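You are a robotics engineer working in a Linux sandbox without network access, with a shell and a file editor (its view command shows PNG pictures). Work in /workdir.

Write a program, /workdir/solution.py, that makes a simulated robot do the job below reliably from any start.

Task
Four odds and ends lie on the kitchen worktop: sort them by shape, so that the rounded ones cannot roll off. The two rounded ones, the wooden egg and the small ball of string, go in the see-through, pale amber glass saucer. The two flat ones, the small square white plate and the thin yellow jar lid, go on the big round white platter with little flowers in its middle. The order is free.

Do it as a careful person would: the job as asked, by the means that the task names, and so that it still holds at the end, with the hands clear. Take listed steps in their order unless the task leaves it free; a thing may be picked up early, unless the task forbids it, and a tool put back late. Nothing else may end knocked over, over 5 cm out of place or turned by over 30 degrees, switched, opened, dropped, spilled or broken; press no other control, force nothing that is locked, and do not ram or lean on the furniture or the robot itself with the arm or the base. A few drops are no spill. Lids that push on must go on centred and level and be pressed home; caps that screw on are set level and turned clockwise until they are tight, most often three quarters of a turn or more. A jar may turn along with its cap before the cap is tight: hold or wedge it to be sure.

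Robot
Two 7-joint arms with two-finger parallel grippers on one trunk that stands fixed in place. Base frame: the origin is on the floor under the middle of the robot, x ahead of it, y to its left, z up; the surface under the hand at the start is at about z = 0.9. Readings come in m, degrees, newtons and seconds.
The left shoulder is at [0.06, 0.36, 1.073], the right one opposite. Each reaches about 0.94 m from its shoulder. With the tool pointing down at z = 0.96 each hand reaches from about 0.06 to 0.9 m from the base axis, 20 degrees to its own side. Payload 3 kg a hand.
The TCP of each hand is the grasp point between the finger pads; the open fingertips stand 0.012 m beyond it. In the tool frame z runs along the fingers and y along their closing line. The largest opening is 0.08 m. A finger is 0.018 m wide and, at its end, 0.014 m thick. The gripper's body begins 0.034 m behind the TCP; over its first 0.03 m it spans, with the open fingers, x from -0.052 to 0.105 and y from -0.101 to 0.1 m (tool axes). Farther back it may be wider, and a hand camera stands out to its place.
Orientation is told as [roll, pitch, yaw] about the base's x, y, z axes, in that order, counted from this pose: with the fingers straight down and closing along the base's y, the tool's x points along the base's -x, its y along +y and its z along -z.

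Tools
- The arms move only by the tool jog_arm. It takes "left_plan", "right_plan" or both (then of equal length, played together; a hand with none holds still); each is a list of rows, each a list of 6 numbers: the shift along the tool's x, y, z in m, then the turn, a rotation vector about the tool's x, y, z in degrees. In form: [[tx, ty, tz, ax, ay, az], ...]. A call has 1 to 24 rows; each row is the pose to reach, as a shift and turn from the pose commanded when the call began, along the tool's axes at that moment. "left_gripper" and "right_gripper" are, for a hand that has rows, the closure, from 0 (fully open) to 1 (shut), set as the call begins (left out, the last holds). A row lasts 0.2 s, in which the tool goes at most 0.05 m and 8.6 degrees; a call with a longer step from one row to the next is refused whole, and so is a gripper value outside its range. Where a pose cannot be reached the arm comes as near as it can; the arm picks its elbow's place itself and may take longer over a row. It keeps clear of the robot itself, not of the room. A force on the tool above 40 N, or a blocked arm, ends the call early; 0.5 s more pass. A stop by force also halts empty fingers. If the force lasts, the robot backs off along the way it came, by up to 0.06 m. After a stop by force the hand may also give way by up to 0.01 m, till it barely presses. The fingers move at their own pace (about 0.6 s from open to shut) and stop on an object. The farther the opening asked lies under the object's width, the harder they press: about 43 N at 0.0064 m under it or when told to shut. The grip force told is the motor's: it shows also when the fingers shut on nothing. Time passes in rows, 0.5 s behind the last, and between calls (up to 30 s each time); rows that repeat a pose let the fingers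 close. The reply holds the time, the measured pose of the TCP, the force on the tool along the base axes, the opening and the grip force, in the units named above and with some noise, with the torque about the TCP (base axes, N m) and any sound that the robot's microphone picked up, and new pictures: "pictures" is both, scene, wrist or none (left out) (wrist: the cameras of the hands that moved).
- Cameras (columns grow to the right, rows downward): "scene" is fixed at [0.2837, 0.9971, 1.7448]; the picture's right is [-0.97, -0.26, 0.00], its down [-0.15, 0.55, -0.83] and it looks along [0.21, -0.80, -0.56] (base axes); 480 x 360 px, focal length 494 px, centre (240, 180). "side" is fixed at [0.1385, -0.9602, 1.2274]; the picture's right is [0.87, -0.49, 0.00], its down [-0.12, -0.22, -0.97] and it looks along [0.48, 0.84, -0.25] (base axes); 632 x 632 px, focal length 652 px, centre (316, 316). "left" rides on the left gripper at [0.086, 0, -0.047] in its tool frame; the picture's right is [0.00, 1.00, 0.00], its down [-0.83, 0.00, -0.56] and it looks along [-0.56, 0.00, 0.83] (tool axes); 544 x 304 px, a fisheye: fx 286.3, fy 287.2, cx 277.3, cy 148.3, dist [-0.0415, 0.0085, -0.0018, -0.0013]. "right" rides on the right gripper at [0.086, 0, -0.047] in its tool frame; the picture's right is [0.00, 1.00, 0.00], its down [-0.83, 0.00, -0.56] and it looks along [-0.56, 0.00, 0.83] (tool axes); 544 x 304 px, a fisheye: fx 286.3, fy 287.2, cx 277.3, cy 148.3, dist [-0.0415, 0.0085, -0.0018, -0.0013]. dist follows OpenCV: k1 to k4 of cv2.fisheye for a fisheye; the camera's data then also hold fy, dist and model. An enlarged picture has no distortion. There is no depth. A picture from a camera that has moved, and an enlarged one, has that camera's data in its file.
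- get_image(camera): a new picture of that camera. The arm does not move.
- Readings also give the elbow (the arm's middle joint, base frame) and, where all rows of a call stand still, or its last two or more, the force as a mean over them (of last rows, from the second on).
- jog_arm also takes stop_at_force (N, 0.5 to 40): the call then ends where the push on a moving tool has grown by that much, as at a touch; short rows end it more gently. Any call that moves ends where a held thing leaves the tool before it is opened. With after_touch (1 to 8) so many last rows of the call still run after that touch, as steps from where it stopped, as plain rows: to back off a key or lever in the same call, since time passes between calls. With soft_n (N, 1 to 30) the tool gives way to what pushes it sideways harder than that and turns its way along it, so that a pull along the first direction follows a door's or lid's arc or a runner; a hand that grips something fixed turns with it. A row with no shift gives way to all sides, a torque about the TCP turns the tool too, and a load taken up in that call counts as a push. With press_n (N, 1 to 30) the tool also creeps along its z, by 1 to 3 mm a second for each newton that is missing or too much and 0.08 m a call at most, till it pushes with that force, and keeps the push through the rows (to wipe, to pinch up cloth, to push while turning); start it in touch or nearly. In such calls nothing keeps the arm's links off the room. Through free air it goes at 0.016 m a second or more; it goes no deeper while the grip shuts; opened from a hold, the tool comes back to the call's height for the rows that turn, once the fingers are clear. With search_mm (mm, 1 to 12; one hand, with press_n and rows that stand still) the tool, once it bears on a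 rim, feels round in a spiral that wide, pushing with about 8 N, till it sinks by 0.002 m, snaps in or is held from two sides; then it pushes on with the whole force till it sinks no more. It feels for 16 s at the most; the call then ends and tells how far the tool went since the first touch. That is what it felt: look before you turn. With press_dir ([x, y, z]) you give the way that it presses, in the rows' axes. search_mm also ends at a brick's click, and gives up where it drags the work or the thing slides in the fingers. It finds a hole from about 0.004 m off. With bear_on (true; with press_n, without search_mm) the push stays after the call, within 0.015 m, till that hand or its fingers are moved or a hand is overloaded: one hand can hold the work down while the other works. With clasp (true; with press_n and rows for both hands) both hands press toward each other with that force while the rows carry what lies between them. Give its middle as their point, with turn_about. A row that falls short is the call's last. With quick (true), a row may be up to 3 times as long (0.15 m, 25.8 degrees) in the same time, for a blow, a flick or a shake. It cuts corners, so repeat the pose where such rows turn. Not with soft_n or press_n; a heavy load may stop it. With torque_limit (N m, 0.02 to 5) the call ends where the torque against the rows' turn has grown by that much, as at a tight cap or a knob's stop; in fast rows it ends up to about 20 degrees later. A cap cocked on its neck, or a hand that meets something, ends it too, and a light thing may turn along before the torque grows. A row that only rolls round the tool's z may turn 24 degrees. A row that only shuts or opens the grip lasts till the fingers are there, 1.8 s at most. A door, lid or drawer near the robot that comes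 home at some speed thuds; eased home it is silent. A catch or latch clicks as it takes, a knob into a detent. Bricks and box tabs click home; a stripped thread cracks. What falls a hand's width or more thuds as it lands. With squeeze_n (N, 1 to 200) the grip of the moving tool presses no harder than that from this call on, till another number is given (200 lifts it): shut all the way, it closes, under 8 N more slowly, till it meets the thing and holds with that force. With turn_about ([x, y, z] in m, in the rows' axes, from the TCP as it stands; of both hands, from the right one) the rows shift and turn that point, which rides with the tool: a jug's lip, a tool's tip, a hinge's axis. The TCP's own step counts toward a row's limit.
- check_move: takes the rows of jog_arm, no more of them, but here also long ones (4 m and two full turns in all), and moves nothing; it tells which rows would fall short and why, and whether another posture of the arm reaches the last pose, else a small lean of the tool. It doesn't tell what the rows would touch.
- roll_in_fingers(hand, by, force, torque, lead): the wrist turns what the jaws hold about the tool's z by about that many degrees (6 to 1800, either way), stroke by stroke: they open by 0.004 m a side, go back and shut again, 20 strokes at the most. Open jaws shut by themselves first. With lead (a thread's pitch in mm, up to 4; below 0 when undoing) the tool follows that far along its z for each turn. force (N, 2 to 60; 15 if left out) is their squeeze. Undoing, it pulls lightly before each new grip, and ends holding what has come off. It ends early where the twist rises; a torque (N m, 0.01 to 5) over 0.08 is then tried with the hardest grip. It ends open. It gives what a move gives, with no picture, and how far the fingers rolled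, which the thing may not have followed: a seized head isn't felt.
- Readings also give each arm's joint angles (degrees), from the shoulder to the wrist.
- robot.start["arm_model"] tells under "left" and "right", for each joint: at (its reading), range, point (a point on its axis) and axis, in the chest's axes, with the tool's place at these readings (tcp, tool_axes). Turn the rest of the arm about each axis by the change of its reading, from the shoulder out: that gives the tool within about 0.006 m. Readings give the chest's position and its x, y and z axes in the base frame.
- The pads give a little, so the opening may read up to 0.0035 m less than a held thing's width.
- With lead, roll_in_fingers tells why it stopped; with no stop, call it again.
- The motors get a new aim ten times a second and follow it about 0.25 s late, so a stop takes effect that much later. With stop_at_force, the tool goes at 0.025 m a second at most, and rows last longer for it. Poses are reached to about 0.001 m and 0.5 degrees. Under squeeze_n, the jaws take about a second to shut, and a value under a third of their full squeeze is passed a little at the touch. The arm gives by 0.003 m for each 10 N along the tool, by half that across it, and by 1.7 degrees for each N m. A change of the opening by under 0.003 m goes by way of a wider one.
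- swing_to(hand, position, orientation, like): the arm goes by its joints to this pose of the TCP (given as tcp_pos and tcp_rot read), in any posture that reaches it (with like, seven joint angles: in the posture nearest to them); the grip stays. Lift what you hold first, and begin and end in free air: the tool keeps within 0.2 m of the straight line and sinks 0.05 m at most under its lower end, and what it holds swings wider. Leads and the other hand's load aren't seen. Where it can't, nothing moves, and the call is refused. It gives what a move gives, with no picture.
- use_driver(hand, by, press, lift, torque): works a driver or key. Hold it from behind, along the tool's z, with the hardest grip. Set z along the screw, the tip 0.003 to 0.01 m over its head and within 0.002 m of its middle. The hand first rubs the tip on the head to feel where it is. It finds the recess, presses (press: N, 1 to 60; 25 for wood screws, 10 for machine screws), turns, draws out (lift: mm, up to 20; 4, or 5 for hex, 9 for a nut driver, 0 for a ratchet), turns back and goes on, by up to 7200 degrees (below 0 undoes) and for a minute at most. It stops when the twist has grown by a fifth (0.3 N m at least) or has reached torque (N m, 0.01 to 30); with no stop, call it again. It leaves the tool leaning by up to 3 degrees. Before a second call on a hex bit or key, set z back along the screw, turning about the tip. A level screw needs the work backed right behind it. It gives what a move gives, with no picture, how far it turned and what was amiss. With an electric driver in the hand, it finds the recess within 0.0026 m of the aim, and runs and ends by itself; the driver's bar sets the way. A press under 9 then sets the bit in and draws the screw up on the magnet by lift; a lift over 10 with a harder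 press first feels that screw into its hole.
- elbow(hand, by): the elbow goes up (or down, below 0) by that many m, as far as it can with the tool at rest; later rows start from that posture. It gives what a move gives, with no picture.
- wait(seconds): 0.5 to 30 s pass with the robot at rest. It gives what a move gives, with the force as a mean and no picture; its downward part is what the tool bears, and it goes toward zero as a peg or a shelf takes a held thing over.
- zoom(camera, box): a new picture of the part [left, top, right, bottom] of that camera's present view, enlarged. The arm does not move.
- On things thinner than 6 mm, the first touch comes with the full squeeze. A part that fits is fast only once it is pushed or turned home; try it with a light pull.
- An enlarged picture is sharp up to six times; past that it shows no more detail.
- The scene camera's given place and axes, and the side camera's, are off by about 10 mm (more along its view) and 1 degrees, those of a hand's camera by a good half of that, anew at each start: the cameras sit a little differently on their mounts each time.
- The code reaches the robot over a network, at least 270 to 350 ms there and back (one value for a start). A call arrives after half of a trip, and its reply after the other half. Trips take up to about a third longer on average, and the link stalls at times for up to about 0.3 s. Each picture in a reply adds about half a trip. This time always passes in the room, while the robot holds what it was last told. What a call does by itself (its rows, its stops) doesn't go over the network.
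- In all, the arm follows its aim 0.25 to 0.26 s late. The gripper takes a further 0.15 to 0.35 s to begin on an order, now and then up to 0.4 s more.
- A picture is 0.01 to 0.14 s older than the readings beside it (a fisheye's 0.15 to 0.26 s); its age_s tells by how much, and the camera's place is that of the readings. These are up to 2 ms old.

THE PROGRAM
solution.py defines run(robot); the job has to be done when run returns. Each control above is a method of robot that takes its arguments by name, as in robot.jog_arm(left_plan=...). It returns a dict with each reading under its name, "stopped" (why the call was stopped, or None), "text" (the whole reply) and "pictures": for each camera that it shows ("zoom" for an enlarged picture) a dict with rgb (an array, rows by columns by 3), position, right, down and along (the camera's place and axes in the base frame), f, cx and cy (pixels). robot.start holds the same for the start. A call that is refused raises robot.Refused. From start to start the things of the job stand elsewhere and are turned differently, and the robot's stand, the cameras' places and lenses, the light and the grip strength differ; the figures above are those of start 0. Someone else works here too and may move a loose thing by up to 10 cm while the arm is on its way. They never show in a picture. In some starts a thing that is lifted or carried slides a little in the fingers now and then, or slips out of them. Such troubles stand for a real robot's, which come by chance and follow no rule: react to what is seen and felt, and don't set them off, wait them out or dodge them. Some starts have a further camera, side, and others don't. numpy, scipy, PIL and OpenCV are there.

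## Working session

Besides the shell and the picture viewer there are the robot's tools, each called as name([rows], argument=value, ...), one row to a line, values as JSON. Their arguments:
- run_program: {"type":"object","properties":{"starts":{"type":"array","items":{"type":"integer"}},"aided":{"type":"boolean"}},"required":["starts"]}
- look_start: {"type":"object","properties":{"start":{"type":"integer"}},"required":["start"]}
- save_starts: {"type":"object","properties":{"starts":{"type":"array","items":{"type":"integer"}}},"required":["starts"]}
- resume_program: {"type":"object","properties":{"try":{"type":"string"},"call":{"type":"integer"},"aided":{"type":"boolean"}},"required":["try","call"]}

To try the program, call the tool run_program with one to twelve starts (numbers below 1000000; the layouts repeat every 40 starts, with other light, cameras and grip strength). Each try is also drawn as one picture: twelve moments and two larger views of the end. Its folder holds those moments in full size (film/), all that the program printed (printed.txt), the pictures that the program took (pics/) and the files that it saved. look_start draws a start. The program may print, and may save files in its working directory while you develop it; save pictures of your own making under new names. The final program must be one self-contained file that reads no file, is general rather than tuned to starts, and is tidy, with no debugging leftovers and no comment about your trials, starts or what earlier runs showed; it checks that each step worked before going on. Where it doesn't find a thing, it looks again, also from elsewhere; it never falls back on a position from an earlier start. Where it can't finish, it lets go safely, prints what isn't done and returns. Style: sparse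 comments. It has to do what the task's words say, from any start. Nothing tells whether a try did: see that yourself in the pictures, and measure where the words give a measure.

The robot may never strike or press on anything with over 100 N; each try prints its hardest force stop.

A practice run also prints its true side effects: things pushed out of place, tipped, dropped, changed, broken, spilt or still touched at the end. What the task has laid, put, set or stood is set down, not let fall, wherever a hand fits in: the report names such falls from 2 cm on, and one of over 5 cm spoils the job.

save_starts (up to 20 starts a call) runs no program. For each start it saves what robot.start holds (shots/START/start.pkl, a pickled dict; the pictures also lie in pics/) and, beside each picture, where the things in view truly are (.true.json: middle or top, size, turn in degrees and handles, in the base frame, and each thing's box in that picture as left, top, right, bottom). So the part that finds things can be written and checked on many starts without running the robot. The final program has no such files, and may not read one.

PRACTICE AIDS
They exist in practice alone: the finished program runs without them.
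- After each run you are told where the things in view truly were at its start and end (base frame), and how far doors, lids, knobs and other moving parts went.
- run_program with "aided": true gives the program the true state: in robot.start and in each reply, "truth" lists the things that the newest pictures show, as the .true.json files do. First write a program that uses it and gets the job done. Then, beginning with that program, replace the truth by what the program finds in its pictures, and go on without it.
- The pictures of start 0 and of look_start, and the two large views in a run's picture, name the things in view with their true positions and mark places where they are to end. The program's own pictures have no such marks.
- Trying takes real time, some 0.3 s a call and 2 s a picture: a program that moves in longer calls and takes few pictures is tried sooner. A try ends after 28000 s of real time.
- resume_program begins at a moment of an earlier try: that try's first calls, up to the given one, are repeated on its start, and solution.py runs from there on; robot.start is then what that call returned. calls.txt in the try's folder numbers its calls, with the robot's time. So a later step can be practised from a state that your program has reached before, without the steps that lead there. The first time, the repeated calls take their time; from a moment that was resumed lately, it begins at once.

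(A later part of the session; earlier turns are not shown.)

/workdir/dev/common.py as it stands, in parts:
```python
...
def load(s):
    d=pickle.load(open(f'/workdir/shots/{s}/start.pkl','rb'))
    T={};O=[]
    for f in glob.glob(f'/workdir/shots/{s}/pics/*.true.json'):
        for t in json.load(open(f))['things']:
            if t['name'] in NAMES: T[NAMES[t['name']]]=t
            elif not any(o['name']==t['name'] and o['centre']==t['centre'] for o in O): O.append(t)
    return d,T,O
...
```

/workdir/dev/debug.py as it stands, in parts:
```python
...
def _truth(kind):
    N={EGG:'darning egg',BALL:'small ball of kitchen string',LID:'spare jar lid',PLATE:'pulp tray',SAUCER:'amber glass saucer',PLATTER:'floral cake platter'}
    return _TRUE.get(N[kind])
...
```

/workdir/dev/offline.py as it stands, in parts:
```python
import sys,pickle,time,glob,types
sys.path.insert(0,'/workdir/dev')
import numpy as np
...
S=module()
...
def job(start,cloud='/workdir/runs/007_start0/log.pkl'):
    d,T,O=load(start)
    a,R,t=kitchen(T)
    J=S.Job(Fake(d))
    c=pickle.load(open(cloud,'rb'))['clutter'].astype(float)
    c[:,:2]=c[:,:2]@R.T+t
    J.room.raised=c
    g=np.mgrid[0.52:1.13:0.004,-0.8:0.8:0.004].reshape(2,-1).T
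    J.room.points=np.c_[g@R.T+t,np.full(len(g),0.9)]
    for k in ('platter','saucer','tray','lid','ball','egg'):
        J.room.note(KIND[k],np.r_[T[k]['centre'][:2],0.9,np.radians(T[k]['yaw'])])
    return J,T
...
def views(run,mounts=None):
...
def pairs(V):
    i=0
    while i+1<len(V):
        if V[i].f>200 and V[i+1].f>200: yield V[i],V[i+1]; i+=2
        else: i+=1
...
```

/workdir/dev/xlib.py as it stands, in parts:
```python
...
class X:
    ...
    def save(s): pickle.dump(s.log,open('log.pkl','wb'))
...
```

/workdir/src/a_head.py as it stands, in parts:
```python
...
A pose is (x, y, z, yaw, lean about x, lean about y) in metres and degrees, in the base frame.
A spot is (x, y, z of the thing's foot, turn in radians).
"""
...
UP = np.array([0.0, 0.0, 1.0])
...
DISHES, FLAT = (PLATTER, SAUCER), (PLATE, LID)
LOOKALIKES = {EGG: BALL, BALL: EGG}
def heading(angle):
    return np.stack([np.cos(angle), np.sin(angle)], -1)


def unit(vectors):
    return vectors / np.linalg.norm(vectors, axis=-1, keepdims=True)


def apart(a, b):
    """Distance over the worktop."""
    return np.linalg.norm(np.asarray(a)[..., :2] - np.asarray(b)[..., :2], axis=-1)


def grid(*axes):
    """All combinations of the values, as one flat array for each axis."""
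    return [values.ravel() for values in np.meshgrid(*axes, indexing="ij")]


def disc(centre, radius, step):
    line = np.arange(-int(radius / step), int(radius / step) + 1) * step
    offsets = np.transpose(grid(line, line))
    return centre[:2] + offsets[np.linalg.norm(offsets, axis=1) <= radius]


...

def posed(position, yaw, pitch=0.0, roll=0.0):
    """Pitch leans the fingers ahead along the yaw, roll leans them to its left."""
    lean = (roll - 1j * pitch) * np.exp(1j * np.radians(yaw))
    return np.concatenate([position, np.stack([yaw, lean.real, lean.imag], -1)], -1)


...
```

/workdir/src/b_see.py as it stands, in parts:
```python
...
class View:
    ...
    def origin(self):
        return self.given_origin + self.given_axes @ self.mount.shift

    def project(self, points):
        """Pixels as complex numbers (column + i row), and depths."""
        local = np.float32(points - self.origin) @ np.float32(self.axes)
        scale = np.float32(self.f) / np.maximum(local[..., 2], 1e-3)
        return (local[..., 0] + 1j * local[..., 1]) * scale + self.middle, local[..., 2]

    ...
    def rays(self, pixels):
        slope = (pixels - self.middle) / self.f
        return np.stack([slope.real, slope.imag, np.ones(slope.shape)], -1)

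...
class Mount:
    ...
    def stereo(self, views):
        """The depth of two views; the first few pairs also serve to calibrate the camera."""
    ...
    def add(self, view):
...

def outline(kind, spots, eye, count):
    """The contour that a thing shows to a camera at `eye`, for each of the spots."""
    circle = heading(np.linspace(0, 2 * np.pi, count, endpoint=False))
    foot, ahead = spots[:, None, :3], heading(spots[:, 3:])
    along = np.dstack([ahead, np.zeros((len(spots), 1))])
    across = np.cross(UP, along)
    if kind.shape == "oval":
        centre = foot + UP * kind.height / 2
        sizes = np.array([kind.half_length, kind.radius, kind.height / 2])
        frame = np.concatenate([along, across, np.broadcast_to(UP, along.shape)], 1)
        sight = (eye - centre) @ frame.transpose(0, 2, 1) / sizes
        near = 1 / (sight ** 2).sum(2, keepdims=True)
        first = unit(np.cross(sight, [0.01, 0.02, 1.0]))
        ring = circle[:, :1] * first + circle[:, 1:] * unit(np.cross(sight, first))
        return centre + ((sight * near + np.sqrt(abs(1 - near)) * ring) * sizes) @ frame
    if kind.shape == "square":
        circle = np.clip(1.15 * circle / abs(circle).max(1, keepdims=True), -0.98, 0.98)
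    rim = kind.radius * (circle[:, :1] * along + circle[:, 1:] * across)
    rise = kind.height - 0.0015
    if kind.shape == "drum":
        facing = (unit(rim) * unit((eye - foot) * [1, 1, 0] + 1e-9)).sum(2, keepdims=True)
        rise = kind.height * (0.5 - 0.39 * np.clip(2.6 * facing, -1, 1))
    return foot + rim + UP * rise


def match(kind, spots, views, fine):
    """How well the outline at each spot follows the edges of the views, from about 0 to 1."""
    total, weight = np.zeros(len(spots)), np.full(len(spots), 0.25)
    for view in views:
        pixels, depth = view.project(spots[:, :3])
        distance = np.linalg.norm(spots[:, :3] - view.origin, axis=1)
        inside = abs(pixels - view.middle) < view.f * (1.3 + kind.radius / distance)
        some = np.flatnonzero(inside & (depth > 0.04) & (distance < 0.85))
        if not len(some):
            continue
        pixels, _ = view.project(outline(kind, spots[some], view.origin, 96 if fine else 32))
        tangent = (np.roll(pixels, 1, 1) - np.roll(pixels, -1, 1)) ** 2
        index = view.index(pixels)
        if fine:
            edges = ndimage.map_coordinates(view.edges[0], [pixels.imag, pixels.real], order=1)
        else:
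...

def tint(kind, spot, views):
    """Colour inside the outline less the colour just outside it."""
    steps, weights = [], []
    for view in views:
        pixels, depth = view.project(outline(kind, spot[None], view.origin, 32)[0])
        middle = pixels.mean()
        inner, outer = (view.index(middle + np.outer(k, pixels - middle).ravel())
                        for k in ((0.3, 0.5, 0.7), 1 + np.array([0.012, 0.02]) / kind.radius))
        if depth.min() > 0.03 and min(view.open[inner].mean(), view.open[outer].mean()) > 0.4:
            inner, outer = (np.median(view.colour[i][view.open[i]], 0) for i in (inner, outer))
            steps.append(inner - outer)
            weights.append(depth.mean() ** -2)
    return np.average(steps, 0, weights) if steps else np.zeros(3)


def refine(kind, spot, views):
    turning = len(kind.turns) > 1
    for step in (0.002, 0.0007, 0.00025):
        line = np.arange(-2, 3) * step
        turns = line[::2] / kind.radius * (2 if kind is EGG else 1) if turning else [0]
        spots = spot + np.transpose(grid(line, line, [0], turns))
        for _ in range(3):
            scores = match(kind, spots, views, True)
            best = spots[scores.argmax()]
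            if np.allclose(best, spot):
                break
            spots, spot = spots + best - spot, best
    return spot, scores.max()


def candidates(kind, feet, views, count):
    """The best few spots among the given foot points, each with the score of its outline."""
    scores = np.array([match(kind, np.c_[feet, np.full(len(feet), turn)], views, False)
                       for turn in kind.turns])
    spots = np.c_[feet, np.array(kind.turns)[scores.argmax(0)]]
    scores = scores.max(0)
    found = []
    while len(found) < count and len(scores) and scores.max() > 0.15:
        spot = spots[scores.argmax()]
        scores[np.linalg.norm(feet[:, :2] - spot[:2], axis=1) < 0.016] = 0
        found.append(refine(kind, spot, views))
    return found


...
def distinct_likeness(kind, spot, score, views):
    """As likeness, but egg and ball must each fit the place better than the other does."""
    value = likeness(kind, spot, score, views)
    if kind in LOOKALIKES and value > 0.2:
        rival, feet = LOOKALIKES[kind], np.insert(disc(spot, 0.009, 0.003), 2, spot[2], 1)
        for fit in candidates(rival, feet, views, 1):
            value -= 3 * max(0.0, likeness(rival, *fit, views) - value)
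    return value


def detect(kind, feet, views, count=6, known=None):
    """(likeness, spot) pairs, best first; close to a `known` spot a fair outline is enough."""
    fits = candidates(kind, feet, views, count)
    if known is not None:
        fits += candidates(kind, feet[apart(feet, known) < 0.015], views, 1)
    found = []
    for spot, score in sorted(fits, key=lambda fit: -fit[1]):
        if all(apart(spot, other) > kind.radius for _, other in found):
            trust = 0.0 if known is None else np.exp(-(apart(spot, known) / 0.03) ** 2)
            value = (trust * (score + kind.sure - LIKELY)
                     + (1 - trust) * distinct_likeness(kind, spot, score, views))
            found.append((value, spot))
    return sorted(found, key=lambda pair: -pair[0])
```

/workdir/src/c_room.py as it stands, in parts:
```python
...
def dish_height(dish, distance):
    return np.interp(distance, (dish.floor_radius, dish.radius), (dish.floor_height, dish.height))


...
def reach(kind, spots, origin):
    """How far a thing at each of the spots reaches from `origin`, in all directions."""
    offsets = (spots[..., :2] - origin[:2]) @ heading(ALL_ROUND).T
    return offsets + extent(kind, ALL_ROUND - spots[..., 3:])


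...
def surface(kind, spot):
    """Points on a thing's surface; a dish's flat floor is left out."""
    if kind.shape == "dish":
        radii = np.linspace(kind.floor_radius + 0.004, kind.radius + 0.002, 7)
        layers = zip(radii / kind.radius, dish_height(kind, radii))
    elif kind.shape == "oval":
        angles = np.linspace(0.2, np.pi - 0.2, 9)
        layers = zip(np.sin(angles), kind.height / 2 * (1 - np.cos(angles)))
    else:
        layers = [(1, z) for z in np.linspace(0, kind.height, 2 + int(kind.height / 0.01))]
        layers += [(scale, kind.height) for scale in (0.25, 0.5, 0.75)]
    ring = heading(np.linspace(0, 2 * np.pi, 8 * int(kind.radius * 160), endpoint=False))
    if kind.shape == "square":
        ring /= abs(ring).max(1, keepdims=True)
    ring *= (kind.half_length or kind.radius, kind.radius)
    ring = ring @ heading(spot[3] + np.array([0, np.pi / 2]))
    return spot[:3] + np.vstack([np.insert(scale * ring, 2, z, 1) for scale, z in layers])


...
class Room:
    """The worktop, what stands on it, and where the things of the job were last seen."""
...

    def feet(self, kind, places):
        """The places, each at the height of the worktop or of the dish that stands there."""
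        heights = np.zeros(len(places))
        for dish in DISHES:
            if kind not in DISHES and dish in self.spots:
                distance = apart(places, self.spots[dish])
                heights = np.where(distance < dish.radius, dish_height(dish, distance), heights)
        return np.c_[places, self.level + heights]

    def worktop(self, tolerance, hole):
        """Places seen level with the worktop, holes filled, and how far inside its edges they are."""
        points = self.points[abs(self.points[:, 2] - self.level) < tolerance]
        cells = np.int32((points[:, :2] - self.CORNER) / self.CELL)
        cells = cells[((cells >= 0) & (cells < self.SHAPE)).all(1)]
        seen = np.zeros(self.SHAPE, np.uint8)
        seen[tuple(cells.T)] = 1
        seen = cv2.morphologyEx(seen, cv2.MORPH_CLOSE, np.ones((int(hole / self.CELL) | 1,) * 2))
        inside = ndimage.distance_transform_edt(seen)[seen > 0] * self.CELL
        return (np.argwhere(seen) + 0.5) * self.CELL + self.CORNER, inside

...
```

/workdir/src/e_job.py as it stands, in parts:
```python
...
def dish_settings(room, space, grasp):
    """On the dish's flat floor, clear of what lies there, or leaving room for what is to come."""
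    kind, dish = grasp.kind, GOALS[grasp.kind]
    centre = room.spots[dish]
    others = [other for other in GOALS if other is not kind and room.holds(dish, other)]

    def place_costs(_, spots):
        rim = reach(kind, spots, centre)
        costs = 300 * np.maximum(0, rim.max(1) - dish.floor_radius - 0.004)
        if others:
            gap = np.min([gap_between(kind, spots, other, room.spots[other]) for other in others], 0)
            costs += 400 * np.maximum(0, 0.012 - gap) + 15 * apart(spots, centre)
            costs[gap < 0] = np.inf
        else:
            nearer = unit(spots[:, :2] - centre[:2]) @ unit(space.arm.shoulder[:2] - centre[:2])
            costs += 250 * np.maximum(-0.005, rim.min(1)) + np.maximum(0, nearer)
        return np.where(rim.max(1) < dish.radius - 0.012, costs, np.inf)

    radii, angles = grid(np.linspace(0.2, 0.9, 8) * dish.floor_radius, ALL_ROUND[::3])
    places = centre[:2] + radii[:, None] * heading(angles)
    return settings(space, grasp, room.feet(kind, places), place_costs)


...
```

View /workdir/view/a4.png

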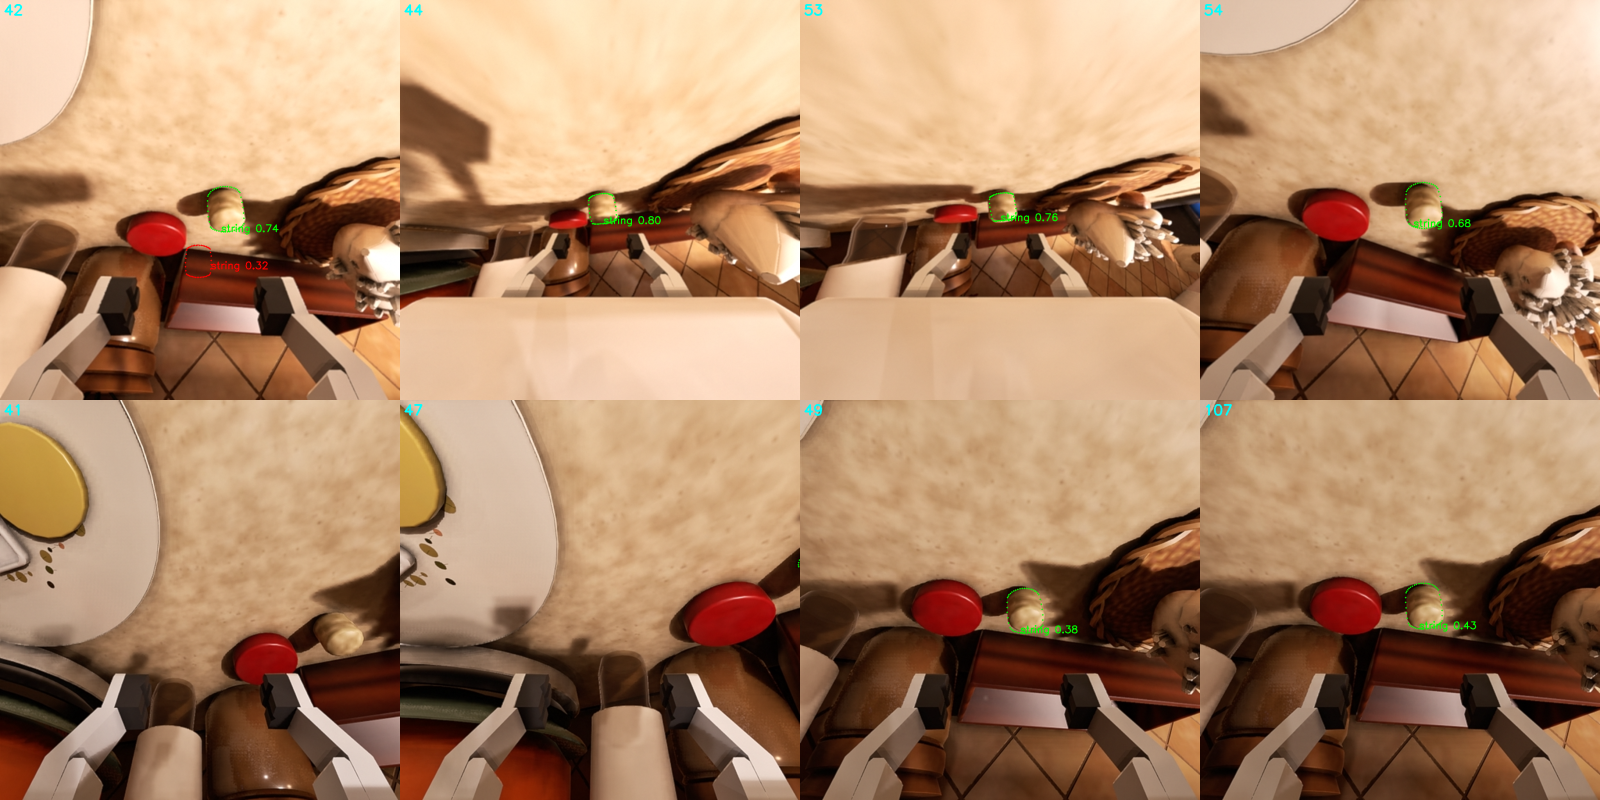

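```bash
cd /workdir && python3 - <<'EOF'
def sub(path, old, new, n=1):
    s=open(path).read()
    assert s.count(old)==n, (path, old, s.count(old))
    open(path,'w').write(s.replace(old,new))
A,B,C,D,E=[f'src/{n}.py' for n in ('a_head','b_see','c_room','d_arm','e_job')]
sub(A,"A spot is (x, y, z of the thing's foot, turn in radians).","A spot tells how a thing lies: (x, y, z of its foot, turn in radians, x and y of its upright axis).")
sub(A,'''def posed(''','''def thing_axes(spots):
    """Along, across and up, as rows."""
    up = np.concatenate([spots[..., 4:], np.sqrt(1 - (spots[..., 4:] ** 2).sum(-1))[..., None]], -1)
    across = unit(np.cross(up, np.insert(heading(spots[..., 3]), 2, 0, -1)))
    return np.stack([np.cross(across, up), across, up], -2)


def posed(''')
s=open(B).read()
i,j=s.index("def outline("),s.index("def tint(")
s=s[:i]+'''def outline(kind, spots, eye, count):
    """The contour that a thing shows to a camera at `eye`, for each of the spots."""
    circle = np.insert(heading(np.linspace(0, 2 * np.pi, count, endpoint=False)), 2, 0, 1)
    foot, axes = spots[:, None, :3], thing_axes(spots)
    sight = (eye - foot) @ axes.transpose(0, 2, 1)
    if kind.shape == "oval":
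        sizes = np.array([kind.half_length, kind.radius, kind.height / 2])
        sight = sight / sizes - UP
        near = 1 / (sight ** 2).sum(2, keepdims=True)
        first = unit(np.cross(sight, [0.01, 0.02, 1.0]))
        ring = circle[:, :1] * first + circle[:, 1:2] * unit(np.cross(sight, first))
        return foot + ((UP + sight * near + np.sqrt(abs(1 - near)) * ring) * sizes) @ axes
    rise = kind.height - 0.0015
    if kind.shape == "square":
        circle = np.clip(1.15 * circle / abs(circle).max(1, keepdims=True), -0.98, 0.98)
    if kind.shape == "drum":
        facing = circle @ unit(sight * [1, 1, 0] + 1e-9).transpose(0, 2, 1)
        rise = kind.height * (0.5 - 0.39 * np.clip(2.6 * facing, -1, 1))
    return foot + (kind.radius * circle + UP * rise) @ axes


def match(kind, spots, views, fine):
    """How well the outline at each spot follows the edges of the views, from about 0 to 1."""
    total, weight = np.zeros(len(spots)), np.full(len(spots), 0.25)
    for view in views:
        pixels, depth = view.project(spots[:, :3])
        distance = np.linalg.norm(spots[:, :3] - view.origin, axis=1)
        inside = abs(pixels - view.middle) < view.f * (1.3 + kind.radius / distance)
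        some = np.flatnonzero(inside & (depth > 0.04) & (distance < 0.85))
        if not len(some):
            continue
        pixels, _ = view.project(outline(kind, spots[some], view.origin, 96 if fine else 32))
        tangent = (np.roll(pixels, 1, 1) - np.roll(pixels, -1, 1)) ** 2
        index = view.index(pixels)
        if fine:
            edges = ndimage.map_coordinates(view.edges[0], [pixels.imag, pixels.real], order=1)
        else:
            edges = view.edges[1][index]
        seen, nearness = view.open[index], np.minimum(0.35 / distance[some], 1.5) ** 2
        agreement = -(edges * tangent.conj()).real / (abs(tangent) + 1e-9)
        total[some] += nearness * (seen * agreement).mean(1)
        weight[some] += nearness * np.sqrt(seen.mean(1))
    return total / weight


'''+s[j:]
open(B,'w').write(s)
sub(B,"grid(line, line, [0], turns))","grid(line, line, 0, turns, 0, 0))")
sub(B,'''def candidates(kind, feet, views, count):
    """The best few spots among the given foot points, each with the score of its outline."""
    scores = np.array([match(kind, np.c_[feet, np.full(len(feet), turn)], views, False)
                       for turn in kind.turns])
    spots = np.c_[feet, np.array(kind.turns)[scores.argmax(0)]]
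''','''def candidates(kind, rests, views, count):
    """The best few of the given spots, turned to fit, each with the score of its outline."""
    turns = np.outer(kind.turns, (0, 0, 0, 1, 0, 0))
    scores = np.array([match(kind, rests + turn, views, False) for turn in turns])
    spots = rests + turns[scores.argmax(0)]
''')
sub(B,"scores[np.linalg.norm(feet[:, :2] - spot[:2], axis=1) < 0.016] = 0","scores[apart(spots, spot) < 0.016] = 0")
sub(B,'''        rival, feet = LOOKALIKES[kind], np.insert(disc(spot, 0.009, 0.003), 2, spot[2], 1)
        for fit in candidates(rival, feet, views, 1):
''','''        rival, line = LOOKALIKES[kind], np.arange(-3, 4) * 0.003
        for fit in candidates(rival, spot + np.transpose(grid(line, line, 0, 0, 0, 0)), views, 1):
''')
sub(B,"def detect(kind, feet,","def detect(kind, rests,")
sub(B,"fits = candidates(kind, feet, views, count)","fits = candidates(kind, rests, views, count)")
sub(B,"feet[apart(feet, known) < 0.015]","rests[apart(rests, known) < 0.015]")
sub(C,'''    return np.interp(distance, (dish.floor_radius, dish.radius), (dish.floor_height, dish.height))
''','''    """How high a dish's surface is at that distance from its middle; 0 beyond its rim."""
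    return np.interp(abs(distance), (dish.floor_radius, dish.radius),
                     (dish.floor_height, dish.height), right=0)
''')
sub(C,"ALL_ROUND - spots[..., 3:])","ALL_ROUND - spots[..., 3:4])")
sub(C,"kind.floor_radius + 0.004, kind.radius + 0.002, 7)","kind.floor_radius + 0.004, kind.radius, 7)")
sub(C,'''    ring = ring @ heading(spot[3] + np.array([0, np.pi / 2]))
    return spot[:3] + np.vstack([np.insert(scale * ring, 2, z, 1) for scale, z in layers])
''','''    points = np.vstack([np.insert(scale * ring, 2, z, 1) for scale, z in layers])
    return spot[:3] + points @ thing_axes(spot)
''')
s=open(C).read()
i,j=s.index("    def feet("),s.index("    def worktop(")
s=s[:i]+'''    def rests(self, kind, places):
        """The spots where a thing would lie at these places; a flat one tilts on a dish's rim."""
        spots = np.c_[places, np.full(len(places), self.level), np.zeros((len(places), 3))]
        span = 0.93 * kind.radius if kind in FLAT else 0.001
        for dish in DISHES:
            if kind not in DISHES and dish in self.spots:
                outward, rim = places - self.spots[dish][:2] + 1e-9, dish.radius
                middle = np.linalg.norm(outward, axis=1)
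                inner = np.where((middle - span < rim) & (rim < middle), rim, middle - span)
                outer = np.where((middle <= rim) & (rim < middle + span), rim, middle + span)
                slope = (dish_height(dish, outer) - dish_height(dish, inner)) / (outer - inner)
                spots[:, 2] += dish_height(dish, inner) + slope * (middle - inner)
                spots[:, 4:] -= (kind in FLAT) * np.sin(np.arctan(slope))[:, None] * unit(outward)
        return spots

'''+s[j:]
open(C,'w').write(s)
s=open(E).read(); s=s.replace("room.feet(","room.rests("); open(E,'w').write(s)
sub('dev/offline.py',"0.9,np.radians(T[k]['yaw'])])","0.9,np.radians(T[k]['yaw']),0,0])")
EOF
cat > dev/mkdata.py <<'EOF'
"rebuild all stereo pairs of runs with the present calibration code; cache them"
import sys; sys.path.insert(0,'/workdir/dev')
from offline import *
NAME={S.EGG:'darning egg',S.BALL:'small ball of kitchen string',S.LID:'spare jar lid',S.PLATE:'pulp tray',S.SAUCER:'amber glass saucer',S.PLATTER:'floral cake platter'}
def true_spot(T,k):
    t=T.get(NAME[k])
    return None if t is None else np.r_[t['centre'][:2],t['centre'][2]-k.height/2,np.radians(t.get('yaw',0)),0,0]
def replay(run,limit=40):
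    "yields (room, views, pair) as the program would have had them"
    L,V,M=views(run); room=S.Room()
    for n,(a,b) in enumerate(pairs(V)):
        if n>=limit: break
        pr=M[a.hand].stereo([a,b]); room.add(pr,np.array([[9.,9,9]]))
        for d in S.DISHES:
            s=true_spot(b.truth,d)
            if s is not None: s[2]=0.9; room.spots[d]=s
        yield room,[a,b],pr
EOF
cat > dev/t_feat.py <<'EOF'
import sys; sys.path.insert(0,'/workdir/dev')
from mkdata import *
def feats(kind,spot,vs,pr):
    v=pr.view
    pts=S.surface(kind,spot); c=spot[:3]+S.UP*kind.height/2
    face=(S.unit(pts-c)*S.unit(v.origin-pts)).sum(1)>0.35
    px,depth=v.project(pts[face]); idx=v.index(px); op=v.open[idx]
    beyond=pr.depth[idx]-depth; slack=0.004+0.7*depth**2/(v.f*pr.base)
    on,thr,fr=(abs(beyond)<slack).mean(),(beyond>1.5*slack).mean(),(beyond<-1.5*slack).mean()
    px,_=v.project(S.outline(kind,spot[None],v.origin,32)[0]); m=px.mean()
    ring=m+np.outer((1.4,1.7),px-m).ravel(); idx=v.index(ring)
    z=(v.rays(ring)*pr.depth[idx][:,None])@v.axes[2]+v.origin[2]-spot[2]
    low,high=(abs(z)<0.008).mean(),(z>0.02).mean()
    inner=v.index(m+np.outer((0.2,0.4,0.6),px-m).ravel())
    return [on,thr,fr,low,high,abs(v.edges[0][inner]).mean(),v.open[v.index(px)].mean(),np.linalg.norm(c-v.origin)]
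for run in sys.argv[1:]:
    rows=[]
    for n,(room,vs,pr) in enumerate(replay(run,45)):
        if n<6: continue
        v=vs[0]; d=S.unit(v.rays(np.array(v.middle-60j))@v.axes.T); centre=v.origin+d*(0.9-v.origin[2])/d[2]
        pl=S.disc(centre,0.22,0.004)
        pl=pl[S.cKDTree(room.worktop(0.03,0.075)[0]).query(pl)[0]<0.01]
        for k in (S.EGG,S.BALL):
            T={q:true_spot(vs[1].truth,q) for q in (S.EGG,S.BALL)}
            seen=[]
            for spot,score in sorted(S.candidates(k,room.rests(k,pl),vs,8),key=lambda f:-f[1]):
                if any(S.apart(spot,o)<0.02 for o in seen) or score<0.22: continue
                seen.append(spot)
                e={q:(9 if T[q] is None else S.apart(spot,T[q])) for q in T}
                lab=1 if e[k]<0.009 else 2 if e[S.LOOKALIKES[k]]<0.02 else 3 if e[k]<0.035 else 0
                rows.append([k is S.BALL,lab,score,*S.tint(k,spot,vs),*feats(k,spot,vs,pr),vs[0].id,*spot[:3]])
    np.save(f'/workdir/dev/feat_{run}.npy',np.array(rows,float)); print(run,len(rows),flush=True)
EOF
time (python3 dev/t_feat.py 009_start10 009_start32 009_start1 008_start2 & python3 dev/t_feat.py 009_start11 009_start35 009_start24; wait)
```

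```text
009_start11 485
009_start10 485
009_start35 204
009_start32 230
009_start1 142
008_start2 143
009_start24 484
real	6m16.430s
user	11m10.394s
sys	0m34.082s
```

```bash
cd /workdir && cat > dev/t_feat2.py <<'EOF'
import numpy as np,glob
np.set_printoptions(suppress=True,linewidth=170,precision=2)
F=sorted(glob.glob('/workdir/dev/feat_*.npy'))
D=np.vstack([np.c_[np.load(f),np.full(len(np.load(f)),i)] for i,f in enumerate(F)])
names='score bright yel red on thr front low high inner vis dist'.split()
if __name__=='__main__':
  print([f[-16:-4] for f in F])
  for b in (0,1):
    print('BALL' if b else 'EGG',names)
    for lab,nm,thr in ((1,'true',0),(2,'rival',0.3),(0,'false',0.33)):
        d=D[(D[:,0]==b)&(D[:,1]==lab)&(D[:,2]>thr)&(D[:,12]>0.8)]
        print(nm,len(d))
        for q in (2,10,50,90,98): print('  ',q,np.percentile(d[:,2:14],q,axis=0))
EOF
python3 dev/t_feat2.py
```

```text
['t_008_start2', 't_009_start1', '_009_start10', '_009_start11', '_009_start24', '_009_start32', '_009_start35']
EGG ['score', 'bright', 'yel', 'red', 'on', 'thr', 'front', 'low', 'high', 'inner', 'vis', 'dist']
true 40
   2 [ 0.65 -1.14  0.01 -0.    0.01  0.06  0.    0.27  0.    0.46  0.91  0.15]
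   10 [ 0.67 -0.34  0.03  0.03  0.03  0.09  0.    0.4   0.    0.6   1.    0.15]
   50 [ 0.76 -0.17  0.06  0.14  0.22  0.21  0.    0.65  0.    0.7   1.    0.21]
   90 [0.8  0.01 0.12 0.23 0.5  0.38 0.   0.84 0.04 0.85 1.   0.3 ]
   98 [0.81 0.06 0.15 0.38 0.57 0.53 0.02 0.86 0.17 0.86 1.   0.32]
rival 34
   2 [ 0.39 -0.85 -0.01 -0.17  0.    0.    0.    0.26  0.    0.52  0.86  0.16]
   10 [ 0.48 -0.23  0.03 -0.16  0.2   0.01  0.    0.35  0.    0.6   0.93  0.17]
   50 [ 0.61 -0.01  0.09  0.    0.56  0.14  0.    0.7   0.    0.73  1.    0.24]
   90 [0.67 0.81 0.13 0.07 0.7  0.24 0.06 0.84 0.1  0.78 1.   0.3 ]
   98 [0.71 0.89 0.14 0.15 0.87 0.36 0.12 0.86 0.21 0.79 1.   0.37]
false 464
   2 [ 0.33 -1.15 -2.16 -0.18  0.    0.    0.    0.    0.    0.04  0.81  0.15]
   10 [ 0.34 -0.85 -1.93 -0.07  0.    0.08  0.    0.06  0.    0.07  0.91  0.17]
   50 [ 0.4  -0.12 -0.    0.04  0.    0.44  0.    0.39  0.    0.47  1.    0.23]
   90 [0.53 0.23 0.39 1.33 0.11 0.89 0.02 0.67 0.16 0.77 1.   0.32]
   98 [0.62 0.76 0.51 1.55 0.23 1.   0.11 0.78 0.25 0.84 1.   0.35]
BALL ['score', 'bright', 'yel', 'red', 'on', 'thr', 'front', 'low', 'high', 'inner', 'vis', 'dist']
true 32
   2 [ 0.54 -0.25  0.03 -0.21  0.    0.    0.    0.19  0.    0.53  0.87  0.15]
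   10 [ 0.57 -0.2   0.04 -0.13  0.18  0.01  0.    0.35  0.    0.59  1.    0.17]
   50 [ 0.68 -0.03  0.09  0.01  0.58  0.07  0.    0.72  0.    0.72  1.    0.24]
   90 [0.74 0.7  0.12 0.07 0.82 0.21 0.   0.91 0.09 0.79 1.   0.29]
   98 [0.77 0.99 0.14 0.09 0.9  0.3  0.02 0.92 0.11 0.81 1.   0.37]
rival 44
   2 [ 0.35 -1.18  0.   -0.03  0.    0.15  0.    0.31  0.    0.52  0.96  0.14]
   10 [ 0.37 -0.54  0.02  0.02  0.    0.22  0.    0.38  0.    0.58  1.    0.16]
   50 [ 0.47 -0.15  0.06  0.1   0.06  0.47  0.    0.66  0.02  0.72  1.    0.2 ]
   90 [0.57 0.05 0.11 0.25 0.2  0.64 0.01 0.83 0.09 0.83 1.   0.3 ]
   98 [0.62 0.17 0.13 0.31 0.24 0.79 0.08 0.9  0.19 0.86 1.   0.31]
false 316
   2 [ 0.33 -1.19 -2.19 -0.28  0.    0.    0.    0.02  0.    0.06  0.81  0.16]
   10 [ 0.34 -0.86 -2.01 -0.11  0.    0.06  0.    0.11  0.    0.1   0.88  0.18]
   50 [ 0.38 -0.14 -0.01  0.05  0.    0.53  0.    0.41  0.03  0.52  1.    0.26]
   90 [0.49 0.39 0.26 1.4  0.1  0.93 0.03 0.64 0.21 0.77 1.   0.33]
   98 [0.53 1.24 0.51 1.65 0.22 1.   0.19 0.81 0.33 0.82 1.   0.35]
```

```bash
cd /workdir && cat > dev/t_feat3.py <<'EOF'
from t_feat2 import *
score,br,yel,red,on,thr,front,low,high,inner,vis,dist=D[:,2:14].T
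ball,lab=D[:,0],D[:,1]
def pen(x,lo,hi): return np.maximum(0,np.maximum(lo-x,x-hi))
def rep(name,val,b):
    t=np.sort(val[(ball==b)&(lab==1)&(vis>0.8)]); r=np.sort(val[(ball==b)&(lab==2)])[::-1]; f=np.sort(val[(ball==b)&(lab==0)])[::-1]
    print(name,'true',t[:6],np.median(t).round(2),'rival',r[:5],'false',f[:7])
for b,tp in ((0,pen(yel,.03,.35)+pen(red,-.01,.4)),(1,pen(yel,.02,.25)+pen(red,-.2,.2))):
    print('BALL' if b else 'EGG')
    rep('score       ',score,b)
    rep('tint        ',score-2*tp,b)
    rep('tint1       ',score-1*tp,b)
    for w in (0.1,0.2,0.3):
        rep(f'tint1+depth{w}',score-tp+w*(on-thr-front),b)
    rep('+low        ',score-tp+0.2*(on-thr-front)+0.1*low,b)
val=score-pen(yel,.02,.25)-pen(red,-.2,.2)+0.2*(on-thr-front)
print(names)
i=np.flatnonzero((ball==1)&(lab==1)); i=i[np.argsort(val[i])][:8]; print(np.c_[val[i],D[i][:,2:]])
i=np.flatnonzero((ball==1)&(lab==0)); i=i[np.argsort(-val[i])][:8]; print(np.c_[val[i],D[i][:,2:]])
val=score-pen(yel,.03,.35)-pen(red,-.01,.4)+0.2*(on-thr-front)
i=np.flatnonzero((ball==0)&(lab==1)); i=i[np.argsort(val[i])][:6]; print(np.c_[val[i],D[i][:,2:]])
i=np.flatnonzero((ball==0)&(lab==0)); i=i[np.argsort(-val[i])][:8]; print(np.c_[val[i],D[i][:,2:]])
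EOF
cd dev && python3 t_feat3.py
```

```text
EGG
score        true [0.65 0.65 0.66 0.67 0.67 0.67] 0.76 rival [0.73 0.69 0.69 0.68 0.66] false [0.67 0.66 0.66 0.64 0.63 0.63 0.62]
tint         true [0.61 0.65 0.66 0.67 0.67 0.67] 0.75 rival [0.73 0.68 0.65 0.65 0.64] false [0.59 0.59 0.56 0.56 0.55 0.54 0.53]
tint1        true [0.63 0.65 0.66 0.67 0.67 0.67] 0.75 rival [0.73 0.68 0.67 0.66 0.65] false [0.59 0.59 0.59 0.58 0.56 0.56 0.54]
tint1+depth0.1 true [0.62 0.65 0.65 0.65 0.66 0.66] 0.76 rival [0.76 0.72 0.72 0.7  0.7 ] false [0.57 0.56 0.56 0.55 0.53 0.53 0.53]
tint1+depth0.2 true [0.58 0.58 0.64 0.64 0.66 0.67] 0.75 rival [0.8  0.78 0.77 0.75 0.75] false [0.56 0.55 0.55 0.55 0.54 0.53 0.52]
tint1+depth0.3 true [0.5  0.55 0.62 0.63 0.64 0.66] 0.75 rival [0.84 0.83 0.83 0.82 0.81] false [0.6  0.56 0.55 0.54 0.52 0.52 0.51]
+low         true [0.62 0.66 0.69 0.7  0.72 0.74] 0.81 rival [0.87 0.87 0.85 0.84 0.83] false [0.63 0.61 0.6  0.59 0.59 0.59 0.56]
BALL
score        true [0.53 0.55 0.56 0.57 0.58 0.6 ] 0.68 rival [0.63 0.62 0.59 0.58 0.57] false [0.59 0.58 0.54 0.54 0.54 0.54 0.53]
tint         true [0.53 0.55 0.56 0.57 0.58 0.6 ] 0.68 rival [0.62 0.59 0.58 0.57 0.57] false [0.56 0.54 0.52 0.51 0.5  0.5  0.5 ]
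tint1        true [0.53 0.55 0.56 0.57 0.58 0.6 ] 0.68 rival [0.62 0.59 0.58 0.57 0.57] false [0.57 0.54 0.52 0.52 0.51 0.5  0.5 ]
tint1+depth0.1 true [0.53 0.57 0.59 0.62 0.62 0.62] 0.73 rival [0.59 0.57 0.55 0.55 0.54] false [0.52 0.52 0.5  0.5  0.48 0.47 0.47]
tint1+depth0.2 true [0.52 0.57 0.6  0.62 0.62 0.64] 0.77 rival [0.55 0.55 0.53 0.52 0.51] false [0.52 0.5  0.48 0.48 0.47 0.45 0.45]
tint1+depth0.3 true [0.51 0.57 0.61 0.62 0.62 0.66] 0.81 rival [0.53 0.51 0.51 0.49 0.49] false [0.52 0.51 0.5  0.49 0.49 0.45 0.44]
+low         true [0.57 0.59 0.63 0.65 0.66 0.7 ] 0.85 rival [0.63 0.6  0.6  0.57 0.56] false [0.55 0.54 0.53 0.53 0.51 0.5  0.49]
['score', 'bright', 'yel', 'red', 'on', 'thr', 'front', 'low', 'high', 'inner', 'vis', 'dist']
[[ 0.31  0.33  0.    0.    0.    0.    0.    0.    0.06  0.    0.14  0.    0.24 18.    0.62  0.41  0.9   4.  ]
 [ 0.33  0.35  0.    0.    0.    0.    0.    0.    0.08  0.    0.33  0.    0.24 12.    0.63  0.4   0.9   4.  ]
 [ 0.41  0.43  0.    0.    0.    0.    0.    0.    0.    0.    0.52  0.34  0.2  34.    0.62  0.4   0.9   4.  ]
 [ 0.43  0.43  0.25  0.08 -0.04  0.    0.    0.    0.02  0.    0.81  0.62  0.31 40.    0.88 -0.23  0.9   6.  ]
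 [ 0.47  0.47 -0.48  0.06  0.11  0.    0.    0.    0.05  0.    0.81  0.62  0.31 46.    0.88 -0.23  0.9   6.  ]
 [ 0.49  0.51 -0.88  0.07  0.2   0.04  0.14  0.    0.53  0.    0.85  0.53  0.27 71.    0.91 -0.25  0.9   3.  ]
 [ 0.5   0.5  -0.1   0.09  0.02  0.    0.04  0.    0.2   0.    0.74  0.62  0.27 33.    0.89 -0.31  0.9   0.  ]
 [ 0.52  0.53  0.    0.    0.    0.03  0.    0.    0.33  0.    0.79  0.56  0.26 70.    0.62  0.41  0.9   4.  ]]
[[ 0.52  0.53 -0.41  0.01  0.04  0.    0.    0.    0.09  0.    0.53  0.    0.29 71.    0.67 -0.03  0.91  2.  ]
 [ 0.5   0.5   0.36  0.14 -0.11  0.    0.    0.    0.41  0.    0.69  0.    0.27 28.    0.71  0.44  0.9   6.  ]
 [ 0.48  0.47  0.19  0.15 -0.11  0.11  0.05  0.    0.22  0.    0.56  0.66  0.29 25.    0.76  0.43  0.9   6.  ]
 [ 0.48  0.46 -0.32 -0.01 -0.03  0.54  0.11  0.14  0.09  0.2   0.67  1.    0.35 36.    1.05 -0.16  0.9   5.  ]
 [ 0.47  0.59  0.82  0.09 -0.22  0.06  0.57  0.    0.81  0.    0.37  1.    0.23 44.    0.81  0.39  0.9   3.  ]
 [ 0.45  0.4  -0.24 -0.   -0.01  0.45  0.06  0.03  0.19  0.31  0.67  0.78  0.35 48.    1.05 -0.16  0.9   6.  ]
 [ 0.45  0.49 -0.29  0.25  0.04  0.05  0.23  0.    0.59  0.08  0.7   1.    0.17 73.    0.76  0.44  0.9   2.  ]
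 [ 0.45  0.54  0.2   0.14 -0.12  0.03  0.46  0.    0.77  0.03  0.22  1.    0.16 73.    0.66  0.44  0.9   2.  ]]
[[ 0.39  0.42  0.    0.    0.    0.    0.    0.    0.    0.    0.52  0.    0.3  71.    0.68 -0.01  0.91  2.  ]
 [ 0.44  0.49  0.    0.    0.    0.    0.11  0.    0.34  0.    0.78  0.56  0.3  18.    0.84 -0.15  0.9   6.  ]
 [ 0.5   0.53  0.    0.    0.    0.    0.02  0.    0.19  0.    0.45  0.5   0.19 54.    0.58  0.33  0.9   4.  ]
 [ 0.58  0.73 -0.18  0.06  0.14  0.03  0.79  0.    0.86  0.02  0.85  1.    0.3  14.    0.84 -0.15  0.9   6.  ]
 [ 0.58  0.65 -0.26  0.05  0.18  0.    0.33  0.    0.33  0.    0.61  1.    0.31 76.    0.58  0.32  0.9   4.  ]
 [ 0.64  0.67 -0.22  0.06  0.15  0.06  0.21  0.    0.66  0.    0.85  1.    0.26 14.    0.75 -0.23  0.9   2.  ]]
[[ 0.56  0.5  -0.    0.23 -0.02  0.52  0.13  0.    0.22  0.    0.51  1.    0.28 28.    0.72  0.39  0.9   3.  ]
 [ 0.55  0.56 -0.12  0.3   0.01  0.    0.06  0.    0.39  0.    0.05  0.47  0.2  24.    0.67  0.15  0.9   3.  ]
 [ 0.55  0.51 -0.22  0.14  0.11  0.48  0.31  0.    0.8   0.11  0.69  1.    0.34 20.    0.7   0.39  0.9   3.  ]
 [ 0.55  0.56 -0.47  0.26  0.1   0.16  0.24  0.    0.55  0.06  0.7   1.    0.18 73.    0.76  0.44  0.9   2.  ]
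 [ 0.54  0.63  0.07  0.14 -0.05  0.11  0.32  0.    0.62  0.03  0.2   1.    0.17 73.    0.66  0.44  0.9   2.  ]
 [ 0.53  0.62  0.13  0.08 -0.05  0.13  0.37  0.    0.56  0.05  0.25  1.    0.17 94.    0.7   0.39  0.9   3.  ]
 [ 0.52  0.5  -0.14  0.18  0.03  0.13  0.06  0.    0.25  0.11  0.53  0.56  0.24 20.    0.7   0.44  0.9   5.  ]
 [ 0.51  0.6   0.15  0.05 -0.07  0.24  0.4   0.    0.48  0.19  0.48  1.    0.35 22.    0.71  0.39  0.9   3.  ]]
```

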